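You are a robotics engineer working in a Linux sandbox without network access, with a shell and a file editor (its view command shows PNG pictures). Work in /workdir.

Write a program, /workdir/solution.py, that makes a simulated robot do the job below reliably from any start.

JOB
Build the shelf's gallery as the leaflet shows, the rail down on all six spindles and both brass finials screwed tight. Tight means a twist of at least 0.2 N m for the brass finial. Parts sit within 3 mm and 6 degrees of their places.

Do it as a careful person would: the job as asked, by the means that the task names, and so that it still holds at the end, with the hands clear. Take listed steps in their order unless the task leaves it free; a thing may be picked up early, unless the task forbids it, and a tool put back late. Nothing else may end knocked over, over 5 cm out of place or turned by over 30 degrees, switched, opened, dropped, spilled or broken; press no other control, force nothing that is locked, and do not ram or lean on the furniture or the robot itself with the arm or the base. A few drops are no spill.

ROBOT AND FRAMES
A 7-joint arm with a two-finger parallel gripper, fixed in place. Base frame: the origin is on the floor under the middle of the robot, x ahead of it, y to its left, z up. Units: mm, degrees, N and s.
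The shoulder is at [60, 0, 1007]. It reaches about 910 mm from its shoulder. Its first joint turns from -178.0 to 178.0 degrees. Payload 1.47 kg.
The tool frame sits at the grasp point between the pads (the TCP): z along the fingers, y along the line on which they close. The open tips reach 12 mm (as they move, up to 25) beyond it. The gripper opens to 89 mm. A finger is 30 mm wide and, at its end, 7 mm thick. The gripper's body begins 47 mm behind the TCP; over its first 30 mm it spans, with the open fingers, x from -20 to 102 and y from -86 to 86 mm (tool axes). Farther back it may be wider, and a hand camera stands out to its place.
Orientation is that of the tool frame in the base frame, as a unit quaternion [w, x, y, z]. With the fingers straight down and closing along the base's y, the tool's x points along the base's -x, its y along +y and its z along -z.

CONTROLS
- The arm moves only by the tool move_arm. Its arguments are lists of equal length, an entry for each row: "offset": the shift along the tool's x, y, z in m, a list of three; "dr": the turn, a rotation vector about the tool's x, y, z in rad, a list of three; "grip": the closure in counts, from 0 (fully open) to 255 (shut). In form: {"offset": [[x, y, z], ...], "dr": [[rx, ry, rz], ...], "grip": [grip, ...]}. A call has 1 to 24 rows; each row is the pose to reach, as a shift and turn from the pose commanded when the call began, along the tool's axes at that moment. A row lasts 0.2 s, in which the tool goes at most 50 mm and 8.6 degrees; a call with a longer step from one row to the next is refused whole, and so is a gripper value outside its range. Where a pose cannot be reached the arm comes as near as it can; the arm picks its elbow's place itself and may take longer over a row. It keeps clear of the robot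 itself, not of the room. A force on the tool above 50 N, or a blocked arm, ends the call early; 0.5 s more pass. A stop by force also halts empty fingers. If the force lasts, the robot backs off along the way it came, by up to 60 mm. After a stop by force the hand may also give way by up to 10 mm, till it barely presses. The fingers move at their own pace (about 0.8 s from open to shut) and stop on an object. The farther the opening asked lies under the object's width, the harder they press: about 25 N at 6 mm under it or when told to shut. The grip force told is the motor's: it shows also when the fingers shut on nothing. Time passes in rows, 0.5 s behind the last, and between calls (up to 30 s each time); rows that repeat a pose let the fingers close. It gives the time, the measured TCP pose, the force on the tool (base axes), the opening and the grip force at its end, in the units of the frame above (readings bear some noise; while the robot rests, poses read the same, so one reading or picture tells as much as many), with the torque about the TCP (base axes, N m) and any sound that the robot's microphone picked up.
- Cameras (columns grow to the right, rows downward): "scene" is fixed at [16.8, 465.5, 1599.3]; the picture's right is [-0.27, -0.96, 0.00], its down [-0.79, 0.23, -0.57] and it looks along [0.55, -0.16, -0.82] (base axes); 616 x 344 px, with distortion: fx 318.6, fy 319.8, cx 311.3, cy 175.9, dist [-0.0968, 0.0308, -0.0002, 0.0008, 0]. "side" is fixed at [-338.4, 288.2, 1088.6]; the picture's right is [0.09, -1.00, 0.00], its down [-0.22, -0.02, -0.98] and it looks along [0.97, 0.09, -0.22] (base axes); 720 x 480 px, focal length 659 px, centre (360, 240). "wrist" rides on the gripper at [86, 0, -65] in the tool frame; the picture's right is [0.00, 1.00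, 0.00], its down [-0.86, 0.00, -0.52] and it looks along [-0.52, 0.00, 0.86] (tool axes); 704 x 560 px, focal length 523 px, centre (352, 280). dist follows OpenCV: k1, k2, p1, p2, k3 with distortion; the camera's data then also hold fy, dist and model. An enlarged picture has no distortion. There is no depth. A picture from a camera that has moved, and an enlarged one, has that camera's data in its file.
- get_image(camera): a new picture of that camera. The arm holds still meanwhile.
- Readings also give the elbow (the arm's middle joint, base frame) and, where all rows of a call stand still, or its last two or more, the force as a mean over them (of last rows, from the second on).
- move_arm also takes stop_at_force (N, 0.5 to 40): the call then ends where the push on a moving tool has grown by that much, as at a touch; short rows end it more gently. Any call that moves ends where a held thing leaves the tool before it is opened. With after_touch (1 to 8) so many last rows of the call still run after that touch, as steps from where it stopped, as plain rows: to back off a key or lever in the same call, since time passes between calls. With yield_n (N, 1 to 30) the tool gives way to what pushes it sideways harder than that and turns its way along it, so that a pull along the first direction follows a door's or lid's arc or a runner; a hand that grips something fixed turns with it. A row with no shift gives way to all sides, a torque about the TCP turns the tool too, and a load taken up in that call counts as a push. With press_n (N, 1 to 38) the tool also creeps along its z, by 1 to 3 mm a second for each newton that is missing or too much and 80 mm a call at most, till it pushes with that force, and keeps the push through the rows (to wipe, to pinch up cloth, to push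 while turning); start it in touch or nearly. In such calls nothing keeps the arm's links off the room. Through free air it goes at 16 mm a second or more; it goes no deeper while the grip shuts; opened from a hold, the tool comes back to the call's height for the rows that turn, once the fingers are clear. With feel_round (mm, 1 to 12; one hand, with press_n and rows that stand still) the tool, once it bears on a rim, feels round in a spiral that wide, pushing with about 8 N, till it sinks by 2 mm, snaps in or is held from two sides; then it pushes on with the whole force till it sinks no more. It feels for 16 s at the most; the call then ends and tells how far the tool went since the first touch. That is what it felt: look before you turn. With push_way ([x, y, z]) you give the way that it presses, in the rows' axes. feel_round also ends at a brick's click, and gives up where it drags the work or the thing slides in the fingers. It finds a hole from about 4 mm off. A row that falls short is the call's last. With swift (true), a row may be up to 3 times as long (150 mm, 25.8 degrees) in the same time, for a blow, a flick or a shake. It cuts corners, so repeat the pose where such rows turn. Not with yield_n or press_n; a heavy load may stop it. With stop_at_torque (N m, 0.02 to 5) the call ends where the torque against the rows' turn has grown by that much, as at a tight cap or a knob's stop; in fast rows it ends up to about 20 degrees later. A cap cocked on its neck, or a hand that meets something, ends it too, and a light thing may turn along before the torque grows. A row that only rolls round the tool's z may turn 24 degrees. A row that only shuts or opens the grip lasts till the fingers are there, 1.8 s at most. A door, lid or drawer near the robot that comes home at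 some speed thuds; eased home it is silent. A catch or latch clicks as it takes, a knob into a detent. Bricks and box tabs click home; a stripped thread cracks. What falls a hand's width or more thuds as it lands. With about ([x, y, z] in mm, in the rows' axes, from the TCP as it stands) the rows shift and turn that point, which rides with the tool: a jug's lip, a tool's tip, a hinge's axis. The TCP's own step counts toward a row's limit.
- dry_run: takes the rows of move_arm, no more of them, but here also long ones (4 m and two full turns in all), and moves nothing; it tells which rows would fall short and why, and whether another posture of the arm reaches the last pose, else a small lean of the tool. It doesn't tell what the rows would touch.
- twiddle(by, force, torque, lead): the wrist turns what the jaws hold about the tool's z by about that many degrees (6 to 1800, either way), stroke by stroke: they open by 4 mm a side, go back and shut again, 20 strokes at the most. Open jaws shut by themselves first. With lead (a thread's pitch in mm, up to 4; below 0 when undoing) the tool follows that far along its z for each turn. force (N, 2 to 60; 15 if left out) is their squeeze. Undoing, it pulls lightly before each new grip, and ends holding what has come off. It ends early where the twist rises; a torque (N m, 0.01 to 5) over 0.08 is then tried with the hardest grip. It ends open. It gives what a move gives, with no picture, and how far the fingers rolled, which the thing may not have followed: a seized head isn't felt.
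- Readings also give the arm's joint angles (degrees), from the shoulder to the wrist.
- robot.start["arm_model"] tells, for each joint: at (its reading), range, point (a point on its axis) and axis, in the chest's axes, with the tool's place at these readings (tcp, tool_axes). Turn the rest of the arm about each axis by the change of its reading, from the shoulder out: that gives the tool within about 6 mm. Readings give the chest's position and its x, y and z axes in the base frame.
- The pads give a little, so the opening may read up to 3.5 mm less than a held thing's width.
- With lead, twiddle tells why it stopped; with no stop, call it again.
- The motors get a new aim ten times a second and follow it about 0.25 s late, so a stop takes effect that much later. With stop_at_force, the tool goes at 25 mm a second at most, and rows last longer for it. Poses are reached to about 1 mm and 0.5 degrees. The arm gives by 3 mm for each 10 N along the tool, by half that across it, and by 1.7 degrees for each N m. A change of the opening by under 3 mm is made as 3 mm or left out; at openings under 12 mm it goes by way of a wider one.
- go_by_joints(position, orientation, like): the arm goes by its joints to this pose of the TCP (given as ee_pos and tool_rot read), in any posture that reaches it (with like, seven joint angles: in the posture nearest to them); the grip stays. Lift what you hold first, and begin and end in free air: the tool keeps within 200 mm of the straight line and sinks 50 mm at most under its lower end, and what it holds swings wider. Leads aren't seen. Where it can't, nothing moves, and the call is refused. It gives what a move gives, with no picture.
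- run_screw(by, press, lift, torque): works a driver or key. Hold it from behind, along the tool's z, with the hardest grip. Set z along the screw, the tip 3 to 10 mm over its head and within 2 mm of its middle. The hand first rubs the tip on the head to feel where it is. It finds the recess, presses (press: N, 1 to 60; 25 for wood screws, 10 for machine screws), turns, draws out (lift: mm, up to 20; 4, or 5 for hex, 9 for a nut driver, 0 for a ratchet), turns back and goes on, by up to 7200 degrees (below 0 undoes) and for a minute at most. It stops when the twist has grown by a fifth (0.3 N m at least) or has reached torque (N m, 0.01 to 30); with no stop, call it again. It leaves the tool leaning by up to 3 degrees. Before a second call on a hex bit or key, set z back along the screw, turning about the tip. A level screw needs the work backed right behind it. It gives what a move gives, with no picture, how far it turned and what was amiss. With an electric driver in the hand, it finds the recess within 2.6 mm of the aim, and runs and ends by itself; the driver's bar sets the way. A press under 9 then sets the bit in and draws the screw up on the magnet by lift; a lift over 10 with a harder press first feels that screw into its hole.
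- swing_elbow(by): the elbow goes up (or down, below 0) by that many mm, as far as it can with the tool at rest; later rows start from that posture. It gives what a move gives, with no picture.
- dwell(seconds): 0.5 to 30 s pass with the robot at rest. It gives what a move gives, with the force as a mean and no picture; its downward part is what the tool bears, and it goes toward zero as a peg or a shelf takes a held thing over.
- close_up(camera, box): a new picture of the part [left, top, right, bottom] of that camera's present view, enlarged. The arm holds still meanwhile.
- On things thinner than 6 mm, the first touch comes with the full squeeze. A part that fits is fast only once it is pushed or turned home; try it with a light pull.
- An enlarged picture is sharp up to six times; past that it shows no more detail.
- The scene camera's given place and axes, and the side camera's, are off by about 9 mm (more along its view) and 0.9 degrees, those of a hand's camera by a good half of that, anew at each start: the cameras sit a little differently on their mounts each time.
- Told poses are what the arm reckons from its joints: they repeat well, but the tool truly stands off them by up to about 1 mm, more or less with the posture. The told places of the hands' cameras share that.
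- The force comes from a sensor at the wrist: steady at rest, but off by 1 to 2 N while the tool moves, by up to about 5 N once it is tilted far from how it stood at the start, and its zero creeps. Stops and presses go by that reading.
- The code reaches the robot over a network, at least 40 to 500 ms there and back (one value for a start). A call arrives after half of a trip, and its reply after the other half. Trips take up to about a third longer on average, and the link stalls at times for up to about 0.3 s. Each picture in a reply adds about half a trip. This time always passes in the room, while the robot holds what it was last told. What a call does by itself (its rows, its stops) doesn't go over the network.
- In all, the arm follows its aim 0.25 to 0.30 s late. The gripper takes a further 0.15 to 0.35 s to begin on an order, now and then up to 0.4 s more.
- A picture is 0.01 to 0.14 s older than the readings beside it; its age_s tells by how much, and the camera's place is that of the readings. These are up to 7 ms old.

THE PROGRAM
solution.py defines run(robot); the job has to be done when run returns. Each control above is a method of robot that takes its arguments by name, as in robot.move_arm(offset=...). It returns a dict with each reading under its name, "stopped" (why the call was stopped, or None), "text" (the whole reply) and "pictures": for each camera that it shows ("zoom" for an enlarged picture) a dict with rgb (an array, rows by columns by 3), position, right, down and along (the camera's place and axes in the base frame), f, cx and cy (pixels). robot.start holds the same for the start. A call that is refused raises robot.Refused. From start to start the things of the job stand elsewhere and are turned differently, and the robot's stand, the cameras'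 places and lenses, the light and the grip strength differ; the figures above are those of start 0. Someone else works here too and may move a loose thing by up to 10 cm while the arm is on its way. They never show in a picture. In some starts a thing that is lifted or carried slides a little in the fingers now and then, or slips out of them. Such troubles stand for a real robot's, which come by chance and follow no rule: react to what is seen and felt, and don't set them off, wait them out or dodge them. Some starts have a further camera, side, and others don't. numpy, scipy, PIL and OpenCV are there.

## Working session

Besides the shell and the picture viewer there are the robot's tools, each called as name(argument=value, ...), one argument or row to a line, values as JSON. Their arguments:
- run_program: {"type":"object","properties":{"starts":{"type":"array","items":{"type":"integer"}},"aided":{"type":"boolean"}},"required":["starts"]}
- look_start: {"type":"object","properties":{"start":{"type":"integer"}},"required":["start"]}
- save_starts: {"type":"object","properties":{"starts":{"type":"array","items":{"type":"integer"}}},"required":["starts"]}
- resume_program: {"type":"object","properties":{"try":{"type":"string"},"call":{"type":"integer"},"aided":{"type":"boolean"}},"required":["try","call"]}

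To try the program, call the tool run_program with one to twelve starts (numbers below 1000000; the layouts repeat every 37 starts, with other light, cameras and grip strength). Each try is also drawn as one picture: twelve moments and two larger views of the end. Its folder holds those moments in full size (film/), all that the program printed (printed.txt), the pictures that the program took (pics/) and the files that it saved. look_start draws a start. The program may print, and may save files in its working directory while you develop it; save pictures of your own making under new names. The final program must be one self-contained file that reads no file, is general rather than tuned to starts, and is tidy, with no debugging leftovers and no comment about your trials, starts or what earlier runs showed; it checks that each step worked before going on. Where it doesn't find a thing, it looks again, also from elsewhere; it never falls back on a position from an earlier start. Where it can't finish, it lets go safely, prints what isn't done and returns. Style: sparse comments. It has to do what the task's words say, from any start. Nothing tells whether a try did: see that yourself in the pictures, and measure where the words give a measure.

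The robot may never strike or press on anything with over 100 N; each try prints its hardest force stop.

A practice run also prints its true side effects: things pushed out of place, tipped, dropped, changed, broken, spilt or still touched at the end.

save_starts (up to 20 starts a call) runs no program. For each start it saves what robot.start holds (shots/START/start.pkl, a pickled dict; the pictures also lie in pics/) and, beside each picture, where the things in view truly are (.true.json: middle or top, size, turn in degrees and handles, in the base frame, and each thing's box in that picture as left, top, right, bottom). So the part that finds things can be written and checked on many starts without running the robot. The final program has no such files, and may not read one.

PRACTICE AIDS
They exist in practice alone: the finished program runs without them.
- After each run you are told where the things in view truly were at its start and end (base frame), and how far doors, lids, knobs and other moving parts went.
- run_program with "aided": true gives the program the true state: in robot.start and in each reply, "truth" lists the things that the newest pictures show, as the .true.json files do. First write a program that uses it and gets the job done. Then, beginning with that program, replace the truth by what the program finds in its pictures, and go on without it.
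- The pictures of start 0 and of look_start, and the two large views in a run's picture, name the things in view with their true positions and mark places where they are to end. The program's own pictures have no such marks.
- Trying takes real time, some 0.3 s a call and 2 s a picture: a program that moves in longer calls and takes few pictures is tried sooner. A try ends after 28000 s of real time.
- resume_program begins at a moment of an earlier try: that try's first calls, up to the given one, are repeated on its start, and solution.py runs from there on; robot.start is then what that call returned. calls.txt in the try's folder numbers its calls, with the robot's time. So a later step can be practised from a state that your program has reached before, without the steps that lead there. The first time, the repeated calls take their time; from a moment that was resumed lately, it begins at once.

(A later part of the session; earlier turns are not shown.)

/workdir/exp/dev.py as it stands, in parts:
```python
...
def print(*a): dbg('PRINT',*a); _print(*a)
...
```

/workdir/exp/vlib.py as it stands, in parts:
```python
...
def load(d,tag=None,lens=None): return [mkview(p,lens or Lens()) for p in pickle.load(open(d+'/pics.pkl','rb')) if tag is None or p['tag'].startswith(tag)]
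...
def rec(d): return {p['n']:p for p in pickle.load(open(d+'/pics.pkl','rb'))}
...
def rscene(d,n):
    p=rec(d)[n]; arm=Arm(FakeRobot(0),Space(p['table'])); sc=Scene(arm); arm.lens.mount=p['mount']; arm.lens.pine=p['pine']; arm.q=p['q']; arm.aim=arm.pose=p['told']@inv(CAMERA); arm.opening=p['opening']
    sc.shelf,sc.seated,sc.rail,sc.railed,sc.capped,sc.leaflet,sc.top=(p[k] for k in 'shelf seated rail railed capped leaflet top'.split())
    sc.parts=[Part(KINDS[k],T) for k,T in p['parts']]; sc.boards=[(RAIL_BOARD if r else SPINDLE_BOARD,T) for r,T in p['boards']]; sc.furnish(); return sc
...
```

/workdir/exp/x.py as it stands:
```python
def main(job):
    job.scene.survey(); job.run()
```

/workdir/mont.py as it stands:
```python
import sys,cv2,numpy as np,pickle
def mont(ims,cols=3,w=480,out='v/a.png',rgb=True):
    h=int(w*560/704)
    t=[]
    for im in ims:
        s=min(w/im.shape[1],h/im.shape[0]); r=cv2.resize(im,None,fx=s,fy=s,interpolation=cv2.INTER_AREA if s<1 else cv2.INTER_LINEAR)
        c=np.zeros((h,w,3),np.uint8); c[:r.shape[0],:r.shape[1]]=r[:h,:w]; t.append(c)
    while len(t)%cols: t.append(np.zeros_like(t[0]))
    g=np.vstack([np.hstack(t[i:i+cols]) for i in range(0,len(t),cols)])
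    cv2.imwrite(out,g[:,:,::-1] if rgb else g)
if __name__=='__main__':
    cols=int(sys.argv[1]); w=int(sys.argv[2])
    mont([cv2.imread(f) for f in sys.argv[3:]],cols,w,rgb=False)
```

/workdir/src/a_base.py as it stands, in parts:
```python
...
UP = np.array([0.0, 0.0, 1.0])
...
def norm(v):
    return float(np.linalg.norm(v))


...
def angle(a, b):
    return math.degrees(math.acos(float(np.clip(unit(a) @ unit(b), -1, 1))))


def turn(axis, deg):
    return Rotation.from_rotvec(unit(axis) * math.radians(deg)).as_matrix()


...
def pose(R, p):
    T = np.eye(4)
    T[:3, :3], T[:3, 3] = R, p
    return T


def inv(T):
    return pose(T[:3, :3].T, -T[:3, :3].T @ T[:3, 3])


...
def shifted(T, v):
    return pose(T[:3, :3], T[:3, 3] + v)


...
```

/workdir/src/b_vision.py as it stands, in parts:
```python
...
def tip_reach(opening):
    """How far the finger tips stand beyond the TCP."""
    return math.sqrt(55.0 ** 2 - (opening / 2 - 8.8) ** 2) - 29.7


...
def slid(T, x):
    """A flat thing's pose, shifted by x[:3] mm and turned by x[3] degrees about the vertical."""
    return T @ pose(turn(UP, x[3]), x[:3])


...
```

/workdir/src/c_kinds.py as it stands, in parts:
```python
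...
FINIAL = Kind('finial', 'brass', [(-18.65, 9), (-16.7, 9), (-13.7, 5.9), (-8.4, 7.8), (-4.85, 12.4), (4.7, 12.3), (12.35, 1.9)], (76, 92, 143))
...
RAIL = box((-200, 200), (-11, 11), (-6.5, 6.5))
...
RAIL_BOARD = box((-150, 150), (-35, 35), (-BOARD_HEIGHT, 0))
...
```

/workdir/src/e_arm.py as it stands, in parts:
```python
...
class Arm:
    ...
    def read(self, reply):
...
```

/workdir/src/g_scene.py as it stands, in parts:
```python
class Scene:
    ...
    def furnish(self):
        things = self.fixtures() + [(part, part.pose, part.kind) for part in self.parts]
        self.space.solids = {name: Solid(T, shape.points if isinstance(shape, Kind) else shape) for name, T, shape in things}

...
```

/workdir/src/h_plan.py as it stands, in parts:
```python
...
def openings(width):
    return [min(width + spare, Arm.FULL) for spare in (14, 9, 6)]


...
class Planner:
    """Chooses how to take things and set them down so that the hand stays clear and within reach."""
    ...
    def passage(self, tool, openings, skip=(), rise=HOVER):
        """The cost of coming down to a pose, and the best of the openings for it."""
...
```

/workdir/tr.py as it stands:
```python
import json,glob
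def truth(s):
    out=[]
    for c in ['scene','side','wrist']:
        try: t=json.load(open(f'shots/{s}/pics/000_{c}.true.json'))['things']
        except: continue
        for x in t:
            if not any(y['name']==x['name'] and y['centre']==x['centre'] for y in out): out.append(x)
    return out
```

```bash
cd /workdir && W=150 ./lg 040_start32 | grep -v "REFUSED\|take_stock\|audit\|track_shelf" | head -42; sed -n 1,40p src/a_base.py | head -5; sed -n '/^def tip_reach/,/^def outline/p' src/b_vision.py
```

```text
> survey
> cap_next
< inspect finial@[751.6 120.2 752.6]/75 share 0.62 d [-0.15  0.   -0.  ] r [ 0.17 -1.87 -0.  ] [275, 278] 10s
< grasp (inf None)  
> restage finial@[751.6 120.2 752.6]/75 0
< grasp (111.64 G(psi-30 lean45 x-9 z20 open38.8 w25))  3s
#279 2  p [747.9  90.4 888.1] F [ 0.3 -0.2  0.5] w 38.4 
hover fit share 0.87 d [ 0.36 -0.43  0.47] r [-0.15  1.64 -0.  ] [282]
#283 1  p [742.7 111.3 828.6] F [ 0.4 -0.3  0.7] w 38.4 
#284 17 {'sf': 4.0} p [750.  111.7 773.2] F [ 0.3 -0.2  0.8] w 38.4 
#285 2  p [750.1 111.6 773.5] F [ 0.5 -0.2  1.1] w 24.4 
#286 8  p [749.1 111.6 828.1] F [ 0.2 -0.3 -0.1] w 24.4 
> set_down list15 True
route [52, 52, 54, 29] turn 162
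< measure_hold False share 0.80 d [ 0.33  0.21 -0.89] r 0.3 v289 
#290 1  p [ 591.4 -134.7  801. ] F [ 0.3 -0.2 -0.1] w 24.4 
#291 14 {'sf': 2.5} p [ 592.  -134.3  772.4] F [ 0.4 -0.3  1.1] w 24.4 stopped in row 12: TOUCH
< land -0.10  10s
#292 2  p [ 592.  -134.3  772.3] F [ 0.3 -0.3  0.8] w 31.6 
#293 4  p [ 591.8 -134.5  827.2] F [ 0.4 -0.1  0.5] w 31.6 
< set_down finial@[ 587.7 -116.   758.5]/0  11s
< restage finial@[ 587.7 -116.   758.5]/0  24s
< inspect finial@[ 587.8 -117.7  758.2]/0 share 0.78 d [-0.02  0.02 -0.05] r [ 0.05 -0.6   0.  ] [295, 297] 5s
< grasp (4.24 G(psi0 lean0 x0 z16 open38.8 w25))  
#298 2  p [ 622.9 -116.   887.5] F [ 0.3 -0.5  0.6] w 38.9 
hover fit share 0.92 d [-0.27  0.39 -0.4 ] r [-0.75  0.94  0.  ] [300]
#301 1  p [ 588.1 -117.8  829. ] F [ 0.2 -0.3  0.6] w 38.9 
#302 17 {'sf': 4.0} p [ 587.7 -117.9  774.1] F [ 0.3 -0.2  0.7] w 38.9 
#303 2  p [ 587.6 -117.8  774.1] F [ 0.1 -0.2  0.8] w 24.8 
#304 8  p [ 587.4 -118.1  828.6] F [ 0.4 -0.5 -0.4] w 24.8 
route [53, 53, 123, 123] turn 25
< measure_hold False share 0.87 d [ 0.21 -0.06  0.42] r -0.5 v306 
#307 1  p [552.8 131.3 896.1] F [ 0.3 -0.4 -0.3] w 24.8 
#308 12 {'sf': 3} p [552.2 132.2 874.7] F [-0.2  0.4  0.5] w 24.8 stopped in row 10: TOUCH
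#309 10 {'press_n': 6, 'push_way': [-0.012188649438807904, -0.004612637243483568, 0.9999150765902657], 'yield_n': 1} p [552.1 132.3 871.8] 
#310 19 {'sf': 2.5} p [550.9 131.4 871.7] F [-0.6 -0.6  0.5] w 24.8 stopped in row 5: TOUCH
> screw 7
#311 twiddle  {'by': 1080, 'force': 15, 'torque': 0.3, 'lead': 1} p [550.5 131.  869. ] F [-0.2 -0.3  0.6] w 37.2  mean force: [-0.19, -0.12, 0.59
#312 twiddle  {'by': 1080, 'force': 15, 'torque': 0.3, 'lead': 1} p [550.2 130.5 868.3] F [-0.1  0.1  0.5] w 36.4  mean force: [-0.02, -0.12, 0.64
#313 twiddle  {'by': 1080, 'force': 15, 'torque': 0.3, 'lead': 1} p [550.5 130.  867.4] F [ 0.2 -0.2  0.8] w 37.2 the twist at the wrist rose to t
#314 4  p [550.2 131.  922.6] F [ 0.  -0.3  0.8] w 37.2 
standing finial -2.55 share 0.85 d [ 0.11  0.44 -2.55] r [ 0.03 -0.09  0.  ] [316, 318]
import math
import re
from contextlib import suppress
from functools import lru_cache

def tip_reach(opening):
    """How far the finger tips stand beyond the TCP."""
    return math.sqrt(55.0 ** 2 - (opening / 2 - 8.8) ** 2) - 29.7


def finger_pieces(opening):
    pieces = [box((-15.2, 15.2), (0, 7), (-39, 0)), box((-8, 8), (7, 14), (-39, -7)),
              box((-15, 15), (1, 21), (-60, -36)), box((-12, 12), (5, 36), (-70, -50))]
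    return [(p + [0, opening / 2, tip_reach(opening)]) * [1, side, 1] for side in (1, -1) for p in pieces]


def outline(view, T, pieces, step):
```

```bash
cd /workdir && head -12 runs/040_start32/log.txt | cut -c1-250; sed -n '250,258p' runs/040_start32/calls.txt; wc -l runs/040_start32/calls.txt;  grep -n "rail" runs/040_start32/log.txt | cut -c1-150 | head; tail -3 runs/040_start32/log.txt
```

```text
> survey
  < track_shelf True share 0.78 d [ 4.9  -0.39 -0.05] r [ 0.    0.   -0.08] [256, 258, 260] 
  < audit None seated [0, 1, 2, 3, 4, 5, 6, 7] railed True capped set() 
  < take_stock None table 739.9 rail None boards 3 leaflet True parts white spindle@[ 59.1 758.1 791.2]/8 finial@[ 61.6 362.3 754. ]/74 finial@[750.6 119.8 753.4]/79 finial@[ 78.9 364.4 774.3]/138 14s
> cap_next
  < inspect finial@[751.6 120.2 752.6]/75 share 0.62 d [-0.15  0.   -0.  ] r [ 0.17 -1.87 -0.  ] [275, 278] 10s
  < grasp (inf None)  
  > restage finial@[751.6 120.2 752.6]/75 0
    < grasp (111.64 G(psi-30 lean45 x-9 z20 open38.8 w25))  3s
    #279 move_arm 2  p [747.9  90.4 888.1] F [ 0.3 -0.2  0.5] w 38.4 
    hover fit share 0.87 d [ 0.36 -0.43  0.47] r [-0.15  1.64 -0.  ] [282]
    #283 move_arm 1  p [742.7 111.3 828.6] F [ 0.4 -0.3  0.7] w 38.4 
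250 442.0 s move_arm
251 443.4 s go_by_joints
252 445.3 s go_by_joints
253 446.9 s move_arm
254 450.2 s move_arm
255 452.8 s go_by_joints
256 453.0 s get_image
257 455.5 s go_by_joints
258 455.8 s get_image
384 runs/040_start32/calls.txt
3:  < audit None seated [0, 1, 2, 3, 4, 5, 6, 7] railed True capped set() 
4:  < take_stock None table 739.9 rail None boards 3 leaflet True parts white spindle@[ 59.1 758.1 791.2]/8 finial@[ 61.6 362.3 754. ]/74 finial@[750.
> put_away
PRINT the gallery is built
END calls 384 pics 33 real 709 cpu 45
```

View /workdir/runs/040_start32/film.png

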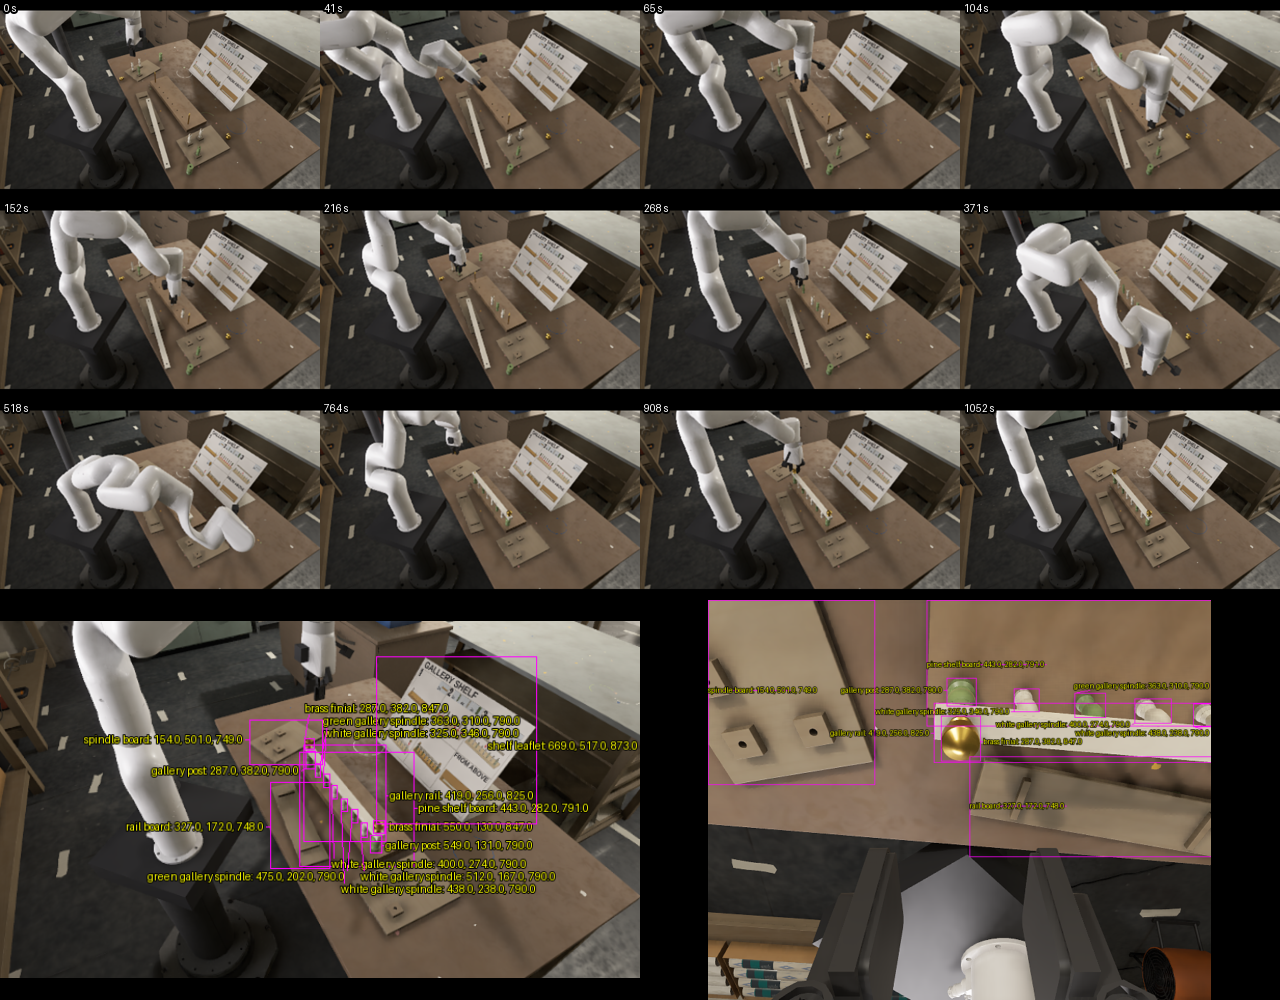

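```bash
cd /workdir && nproc && cat > exp/lay.py <<'E'
exec(open('/workdir/exp/vlib.py').read())
def layouts():
    out={}
    for d in sorted(glob.glob('runs/03[0-5]_start*')+glob.glob('runs/041_*')+glob.glob('runs/029_*')):
        s=int(d.split('start')[1])%37
        try: R=rec(d)
        except Exception: continue
        ps=[p for p in R.values() if p['top'] is not None and p['rail'] is not None and len(p['boards'])==3]
        if ps: out[s]=(d,ps[0]['n'])
    return out
def lscene(d,n,built):
    sc=rscene(d,n)
    if built: sc.seated=set(range(8)); sc.parts=[p for p in sc.parts if p.kind is FINIAL]
    sc.furnish(); return sc
E
cat > /tmp/diag.py <<'E'
exec(open('/workdir/exp/lay.py').read())
from multiprocessing import Pool
def held(roll,x,depth,half):
    R=turn([1,0,0],roll); c=RAIL[:4]@R.T; y=c[:,1].max(); top=c[c[:,1]>y-0.2,2].max()
    return pose(turn([0,1,0],180)@turn(UP,half)@R,[x,0,tip_reach(2*y)-depth+top]),2*y
def one(a):
    s,(d,n)=a; out='%2d'%s
    sc=lscene(d,n,True); pl=Planner(sc); sc.rail=None; sc.furnish()
    B=[T for c,T in sc.boards if c is RAIL_BOARD][0]; B=shifted(B,8*UP)
    if B[:3,1]@B[:3,3]<0: B=slid(B,[0,0,0,180])
    def bed(y,roll):
        R=turn([1,0,0],roll); return slid(B,[0,y,0,0])@pose(R,-(RAIL@R.T)[:,2].min()*UP)
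    out+=' r %3.0f'%norm(B[:2,3]-[60,0])
    for sign in (1,-1):
        res=[]
        for name,rolls,ys in (('take',[180],(0,19,-19)),('set',[180+sign*66,180+sign*72],(0,15,-15))):
            best=(math.inf,)
            for depth in (4.5,3):
                for half in (0,180):
                  for x in (0,55,-55):
                    h,w=held(180+sign*30.6,x,depth,half)
                    for roll in rolls:
                        for y in ys:
                            T=bed(y,roll)@inv(h); c=pl.passage(T,openings(w) if name=='take' else [w+7],(),30)[0]
                            if c<math.inf: best=min(best,(round(c+300/depth-66+abs(x)/2),depth,y,int(np.sign(-T[:3,2]@B[:3,1])*angle(T[:3,2],-UP))))
            res.append((name,best))
        out+=' | '+' '.join('%s %s'%r for r in res)
    return out
for r in Pool(4).map(one,sorted(layouts().items())): print(r)
E
OMP_NUM_THREADS=1 python3 /tmp/diag.py; python3 - <<'E'
import pickle
m=pickle.load(open('/workdir/shots/0/start.pkl','rb'))['arm_model']
print([j['range'] for j in m['joints']] if 'joints' in m else m.keys())
E
```

```text
2
 0 r 496 | take (27, 4.5, 19, 30) set (28, 4.5, 15, -35) | take (61, 3, -19, -30) set (5, 4.5, -15, 35)
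 2 r 395 | take (inf,) set (108, 4.5, 15, -35) | take (144, 3, -19, -30) set (inf,)
 3 r 328 | take (inf,) set (133, 4.5, 0, -35) | take (201, 3, -19, -30) set (40, 4.5, -15, 35)
 4 r 440 | take (55, 4.5, 19, 30) set (59, 4.5, 15, -35) | take (96, 3, -19, -30) set (5, 4.5, -15, 35)
 5 r 386 | take (inf,) set (108, 4.5, 15, -35) | take (151, 3, -19, -30) set (4, 4.5, -15, 35)
 6 r 373 | take (28, 4.5, 19, 30) set (160, 4.5, 15, -35) | take (240, 3, -19, -30) set (6, 4.5, -15, 35)
 8 r 454 | take (26, 4.5, 19, 30) set (59, 4.5, 15, -35) | take (100, 3, -19, -30) set (4, 4.5, -15, 35)
 9 r 314 | take (inf,) set (130, 4.5, 15, -35) | take (212, 3, -19, -30) set (54, 4.5, -15, 35)
10 r 376 | take (26, 4.5, 19, 30) set (189, 4.5, 15, -35) | take (252, 3, -19, -30) set (4, 4.5, -15, 35)
11 r 425 | take (27, 4.5, 19, 30) set (78, 4.5, 15, -35) | take (131, 3, -19, -30) set (5, 4.5, -15, 35)
12 r 421 | take (inf,) set (54, 4.5, 15, -35) | take (123, 3, -19, -30) set (5, 4.5, -15, 35)
13 r 410 | take (inf,) set (105, 4.5, 15, -35) | take (211, 3, -19, -30) set (40, 4.5, -15, 35)
14 r 473 | take (inf,) set (32, 4.5, 15, -35) | take (68, 3, -19, -30) set (5, 4.5, -15, 35)
15 r 397 | take (inf,) set (73, 4.5, 15, -35) | take (121, 3, -19, -30) set (7, 4.5, -15, 35)
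16 r 360 | take (27, 4.5, 19, 30) set (inf,) | take (inf,) set (5, 4.5, -15, 35)
17 r 459 | take (26, 4.5, 19, 30) set (55, 4.5, 15, -35) | take (94, 3, -19, -30) set (4, 4.5, -15, 35)
18 r 499 | take (inf,) set (27, 4.5, 15, -35) | take (68, 3, -19, -30) set (inf,)
19 r 381 | take (inf,) set (157, 4.5, 15, -35) | take (238, 3, -19, -30) set (5, 4.5, -15, 35)
20 r 432 | take (26, 4.5, 19, 30) set (72, 4.5, 15, -35) | take (110, 3, -19, -30) set (5, 4.5, -15, 35)
21 r 379 | take (27, 4.5, 19, 30) set (117, 4.5, 15, -35) | take (216, 3, -19, -30) set (5, 4.5, -15, 35)
22 r 396 | take (54, 4.5, 19, 30) set (89, 4.5, 15, -35) | take (133, 3, -19, -30) set (5, 4.5, -15, 35)
25 r 311 | take (55, 4.5, 19, 30) set (inf,) | take (inf,) set (6, 4.5, -15, 35)
26 r 391 | take (27, 4.5, 19, 30) set (97, 4.5, 15, -35) | take (136, 3, -19, -30) set (5, 4.5, -15, 35)
27 r 376 | take (inf,) set (120, 4.5, 15, -35) | take (219, 3, -19, -30) set (inf,)
28 r 409 | take (78, 3, 19, 30) set (105, 4.5, 15, -35) | take (170, 3, -19, -30) set (4, 4.5, 0, 35)
29 r 380 | take (inf,) set (160, 4.5, 15, -35) | take (237, 3, -19, -30) set (inf,)
31 r 508 | take (inf,) set (26, 4.5, 15, -35) | take (64, 3, -19, -30) set (6, 4.5, -15, 35)
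32 r 316 | take (inf,) set (inf,) | take (inf,) set (5, 4.5, -15, 35)
33 r 372 | take (27, 4.5, 19, 30) set (103, 4.5, 15, -35) | take (181, 3, -19, -30) set (5, 4.5, -15, 35)
34 r 422 | take (26, 4.5, 19, 30) set (80, 4.5, 15, -35) | take (145, 3, -19, -30) set (4, 4.5, -15, 35)
35 r 395 | take (inf,) set (81, 4.5, 15, -35) | take (123, 3, -19, -30) set (5, 4.5, -15, 35)
36 r 426 | take (inf,) set (78, 4.5, 15, -35) | take (142, 3, -19, -30) set (5, 4.5, -15, 35)
dict_keys(['at', 'range', 'point', 'axis', 'slides', 'tcp', 'tool_axes'])
```

```bash
cd /workdir && wc -l src/*.py && cat build.sh && cat src/h_plan.py
```

```text
   162 src/a_base.py
   282 src/b_vision.py
    59 src/c_kinds.py
   101 src/d_space.py
   250 src/e_arm.py
   353 src/f_find.py
   295 src/g_scene.py
   224 src/h_plan.py
   413 src/i_job.py
  2139 total
#!/bin/bash
# ./build.sh            -> final solution.py ; ./build.sh dev [exp/x.py] -> with logging
cd /workdir; cat src/[a-y]_*.py > solution.py
[ "$1" = dev ] && cat exp/dev.py $2 >> solution.py
python3 -m py_compile solution.py && wc -l solution.py


HOVER = 55
# Where a part's middle lies on the pads (across them, and back from the tips), and the cost of that.
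PADS = [(0, 9, 0), (0, 6, 8), (6, 7, 6), (-6, 7, 6), (9, 5, 16), (-9, 5, 16), (11, 3.5, 30), (-11, 3.5, 30)]
PITCHES = [0] + [sign * deg for deg in (12, 22, 30, 36, 42, 48, 54, 60, 66, 76, 90, 105, 120, 143, 165) for sign in (1, -1)]
SLIGHT_PITCHES = [deg for deg in PITCHES if abs(deg) < 70]
HEADINGS = [turn(UP, deg) for deg in range(0, 360, 15)]


def cheapest(options, rest, slack=8):
    """The best of (cost, option) pairs, where rest(option) gives the rest of the cost and a result."""
    best, least = None, math.inf
    for cost, option in sorted(options, key=lambda o: o[0]):
        if cost + slack >= least:
            break
        more, result = rest(option)
        if cost + more < least:
            best, least = result, cost + more
    return least, best


def way_up(tool):
    """The steepest direction in the plane of the pads."""
    return unit(UP - (UP @ tool[:3, 1]) * tool[:3, 1])


def holding(kind, pitch, x=0, depth=9):
    """The pose in the tool of a turned part whose head leans toward the camera by pitch."""
    axis = turn([0, 1, 0], -pitch) @ -UP
    return pose(frame(axis, np.array([0.0, 1, 0])), [x, 0, tip_reach(2 * kind.radius) - depth])


def openings(width):
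    return [min(width + spare, Arm.FULL) for spare in (14, 9, 6)]


def resting(kind, tilt, spot):
    return pose(turn([0, 1, 0], tilt), spot + kind.resting_height(abs(tilt)) * UP)


class Grasp:
    """The tool's pose on a thing, the opening to come with, the thing's pose in the tool and its width there."""

    def __init__(self, tool, opening, hold, width):
        self.tool, self.opening, self.hold, self.width = tool, opening, hold, width


class Planner:
    """Chooses how to take things and set them down so that the hand stays clear and within reach."""

    def __init__(self, scene):
        self.scene, self.arm, self.space = scene, scene.arm, scene.space
        self.failed = []

    def mistrust(self, tool):
        """The cost of poses like those that have failed."""
        return sum(35 * (norm(flat(T[:3, 3] - tool[:3, 3])) < 35 and abs(T[:3, 1] @ tool[:3, 1]) > 0.9) for T in self.failed)

    def passage(self, tool, openings, skip=(), rise=HOVER):
        """The cost of coming down to a pose, and the best of the openings for it."""
        poses = [shifted(tool, d * way_up(tool)) for d in np.linspace(0, rise, int(rise / 14) + 1)]
        clear, best = 0.8, None
        for opening in openings:
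            least = math.inf
            for T in poses:
                least = min(least, self.space.hand_clearance(T, opening, skip))
                if least < clear:
                    break
            else:
                clear, best = least + 0.3, opening
            if least < -6 or clear > 4:
                break
        q = best and self.arm.posture(tool)[0]
        if q is None or self.space.arm_clearance(self.arm.model.frames(q)[0]) < 0:
            return math.inf, None
        return 10 * max(0, 3 - clear) + max(0, 7 - clear) + self.arm.reachable([poses[-1], tool]), best

    def lean_cost(self, tool):
        """A first guess at how awkward a pose is; endless if it is plainly impossible."""
        lean = angle(tool[:3, 2], -UP)
        wrist = norm(apply(tool, [0, 0, -247]) - self.arm.model.shoulder)
        if lean > 80 or wrist > 700:
            return math.inf
        swing = angle(flat(tool[:3, 0]), flat(tool[:3, 3] - self.arm.model.shoulder))
        return 0.3 * lean + 0.05 * swing + 0.3 * max(0, wrist - 630) + 0.6 * abs(90 - angle(tool[:3, 1], UP))

    def setting(self, hold, targets, width, skip=(), rise=HOVER, free=True):
        """The cost and the best pose for a held thing; targets are (cost, pose), and may be free to turn about the vertical."""
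        options = []
        for cost, target in targets:
            if self.arm.lowest(target @ inv(hold), width + 7) > self.space.table:
                outward = unit(flat(target[:3, 3] - self.arm.model.shoulder))
                for R in HEADINGS if free else HEADINGS[:1]:
                    T = turned(target, R, target[:3, 3])
                    # A lying part is easiest to stand up with its head toward the robot.
                    awry = 30 * free * (T[:3, 2] @ outward + norm(T[:2, 2]))
                    tool = T @ inv(hold)
                    options.append((cost + awry + self.lean_cost(tool) + self.mistrust(tool), T))
        return cheapest([o for o in options if o[0] < math.inf],
                        lambda T: (self.passage(T @ inv(hold), [width + 7], skip, rise)[0], T))

    def grasp(self, part, targets, pitches, rise=HOVER, skews=(0,), pads=PADS):
        """The cost and the best grasp of a turned part for bringing it to one of the targets."""
        kind, standing = part.kind, abs(part.axis[2]) > 0.94
        # With its head toward the camera, a part's lean in the fingers is hard to measure.
        holds = [(cost + 0.35 * min(abs(pitch), 66) + 10 * (30 < pitch < 66), holding(kind, pitch, x, depth))
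                 for pitch in pitches for x, depth, cost in pads]
        leans = range(0, 180, 15) if standing else (0, 8, -8, 16, -16, 24, -24)
        options = []
        for axis in [part.axis] if standing or not kind.reversible else [part.axis, -part.axis]:
            level = frame(axis, across(axis) if standing else np.cross(UP, axis))
            for roll, skew in [(deg + half, skew) for skew in skews for deg in ((0,) if skew else leans) for half in (0, 180)]:
                T = pose(level @ turn(UP, roll), part.centre)
                askew = turned(T, turn(UP, skew), part.centre)
                for i, (cost, hold) in enumerate(holds):
                    tool = askew @ inv(hold)
                    if tool[2, 2] < -0.3:
                        options.append((cost + 40 * bool(skew) + self.lean_cost(tool) + self.mistrust(tool), (tool, T, (i, skew))))
        settings = {}

        def rest(option):
            tool, T, key = option
            width = np.ptp(kind.whole[0]) + 1 if key[1] else 2 * kind.radius
            if settings.get(key) == math.inf or self.arm.lowest(tool, 2 * kind.radius) < self.space.table + 0.8:
                return math.inf, None
            cost, opening = self.passage(tool, openings(width))
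            if cost < math.inf and key not in settings:
                settings[key] = self.setting(inv(tool) @ T, targets, width, [part], rise)[0]
            return cost + settings.get(key, 0), Grasp(tool, opening, inv(tool) @ T, width)

        return cheapest([o for o in options if o[0] < math.inf], rest, 20)

    def rail_grasp(self, targets, rough=False):
        """The cost and the best grasp of the rail for bringing it to one of the targets; a rough one may be far out, shallow or askew."""
        def held(roll, x, depth, half):
            R = turn([1, 0, 0], roll)
            _, y, z = (RAIL @ R.T).max(0)
            return pose(turn([0, 1, 0], 180) @ turn(UP, half) @ R, [x, 0, tip_reach(2 * y) - depth + z]), 2 * y

        rail, options = self.scene.rail, []
        offsets = (0, 25, -25, 55, -55) + (95, -95, 135, -135, 175, -175) * rough
        for roll, skew, half in box(range(0, 360, 90), (0,) + (15, -15, 30, -30, 44, -44) * rough, (0, 180)):
            for x, depth, _ in box(offsets, (14, 11, 8) + (6, 4.5) * rough, [0]):
                before, width = held(roll + skew, x, depth, half)
                tool = rail @ inv(before)
                if tool[2, 2] < -0.55:
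                    cost = 300 / depth + 0.5 * abs(x) + 300 * (abs(x) > 55) + 250 * bool(skew) + abs(skew)
                    options.append((cost + self.lean_cost(tool) + self.mistrust(tool), (tool, width, held(roll, x, depth, half))))

        def rest(option):
            tool, span, (hold, width) = option
            cost, opening = self.passage(tool, openings(span))
            if cost < math.inf:
                cost += self.setting(hold, targets, width, ['rail'], free=False)[0]
            return cost, Grasp(tool, opening, hold, span)

        return cheapest([o for o in options if o[0] < math.inf], rest)

    def either_end(self, targets, rail):
        """The rail's targets both ways round, with the cost of turning it that far."""
        return [(cost + 0.2 * angle(T[:3, 0], rail[:3, 0]), T) for cost, target in targets for T in (target, slid(target, [0, 0, 0, 180]))]

    def beds(self, rail):
        """Where to set down a rail that lies badly; the further it then falls toward right side up, the lower the cost.

        Leaning by 42 degrees it falls flat. From upside down it is first tipped onto its side,
        lying across the shelf's edge so that the lower finger has room.
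        """
        scene = self.scene
        levels = [(0, shifted(T, BARS[0][:, 2].max() * UP)) for corners, T in scene.boards if corners is RAIL_BOARD]
        levels.append((25, slid(scene.shelf, [0, 55, 0, 0])))
        options = [(cost + more, T, roll) for cost, T in levels
                   for more, roll in ((0, 0), (60, 42), (60, -42), (90, 50), (90, -50), (500, 90), (500, -90), (600, 180))]
        for x, y, deg in box((0, 80, -80), (SHELF[:, 1].min() + 22, SHELF[:, 1].max() - 22), (90, 70, 110, 50, 130)):
            options += [(150 + 15 * (roll - 120), slid(scene.shelf, [x, y, 0, deg]), sign * roll) for roll in (120, 123) for sign in (1, -1)]
        targets = []
        for cost, level, roll in options:
            if abs(roll) < angle(rail[:3, 2], UP) + 20:
                R = turn([1, 0, 0], roll)
                T = pose(R, -(RAIL @ R.T)[:, 2].min() * UP)
                room = apply(T, box_edges(RAIL, 8)) * [1.02, 2.2, 1] + 3 * UP
                if self.space.load_clearance(apply(level, room), ['rail']) > 2:
                    targets.append((cost, level @ T))
        return self.either_end(targets, rail)

    def spots(self, near, skip=(), count=5):
        """Free places on the table and the shelf where a small part may be set down, each with a cost."""
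        scene, shoulder = self.scene, flat(self.arm.model.shoulder)
        middle = bearing(scene.shelf[:3, 3] - shoulder)
        places = [shoulder + r * heading(middle + d) + self.space.table * UP for r in range(420, 661, 30) for d in range(-54, 55, 3)]
        places = [P for P in places if within(scene.top, P) > 50] + list(apply(scene.shelf, box(range(-160, 161, 40), [60], [0])))
        rated = []
        for P in places:
            solids = self.space.near(P, 130, skip)
            low = min([s.distance(P[None] + 5 * UP)[0] for s in solids if s.points[:, 2].max() > P[2] + 2], default=130)
            high = min([s.distance(P[None] + 40 * UP)[0] for s in solids if s.points[:, 2].max() > P[2] + 30], default=130)
            if low > 28:
                reach = 0.1 * abs(norm(flat(P) - shoulder) - 520) + 0.03 * norm(P - near)
                rated.append((0.3 * max(0, 110 - high) + 0.4 * max(0, 55 - low) + reach, P))
        chosen = []
        for cost, P in sorted(rated, key=lambda r: r[0]):
            if len(chosen) < count and all(norm(P - Q) > 70 for _, Q in chosen):
                chosen.append((cost, P))
        return chosen


class RodSearch:
    """How likely it is that the rail fits the rods at each shift and turn from where the pictures put it."""
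    CATCH = 1.4

    def __init__(self):
        spans = np.arange(-7, 7.1, 0.5), np.arange(-5, 5.1, 0.5), [0], np.arange(-1, 1.01, 0.1)
        self.moves = np.stack(np.meshgrid(*spans, indexing='ij'), -1).reshape(len(spans[0]), len(spans[1]), -1, 4)
        self.ends = self.moves[..., None, :2] + np.radians(self.moves[..., None, 3:]) * SLOTS[::7, 1::-1]
        self.odds = (1 + np.sum((self.moves / [3, 3, 1, 0.5]) ** 2, -1)) ** -3

    def guess(self):
        return self.moves.reshape(-1, 4)[np.argmax(gaussian_filter(self.odds, 1.4, mode='constant'))]

    def learn(self, rail, missed):
        off = np.linalg.norm(self.ends - (apply(rail, SLOTS[::7]) - SLOTS[::7])[:, :2], axis=-1)
        passing = 0.05 + 0.9 * ramp(-off, -self.CATCH - 0.5, -self.CATCH + 0.5)
        self.odds = self.odds * np.where(missed, 1 - passing, passing).prod(-1)
```

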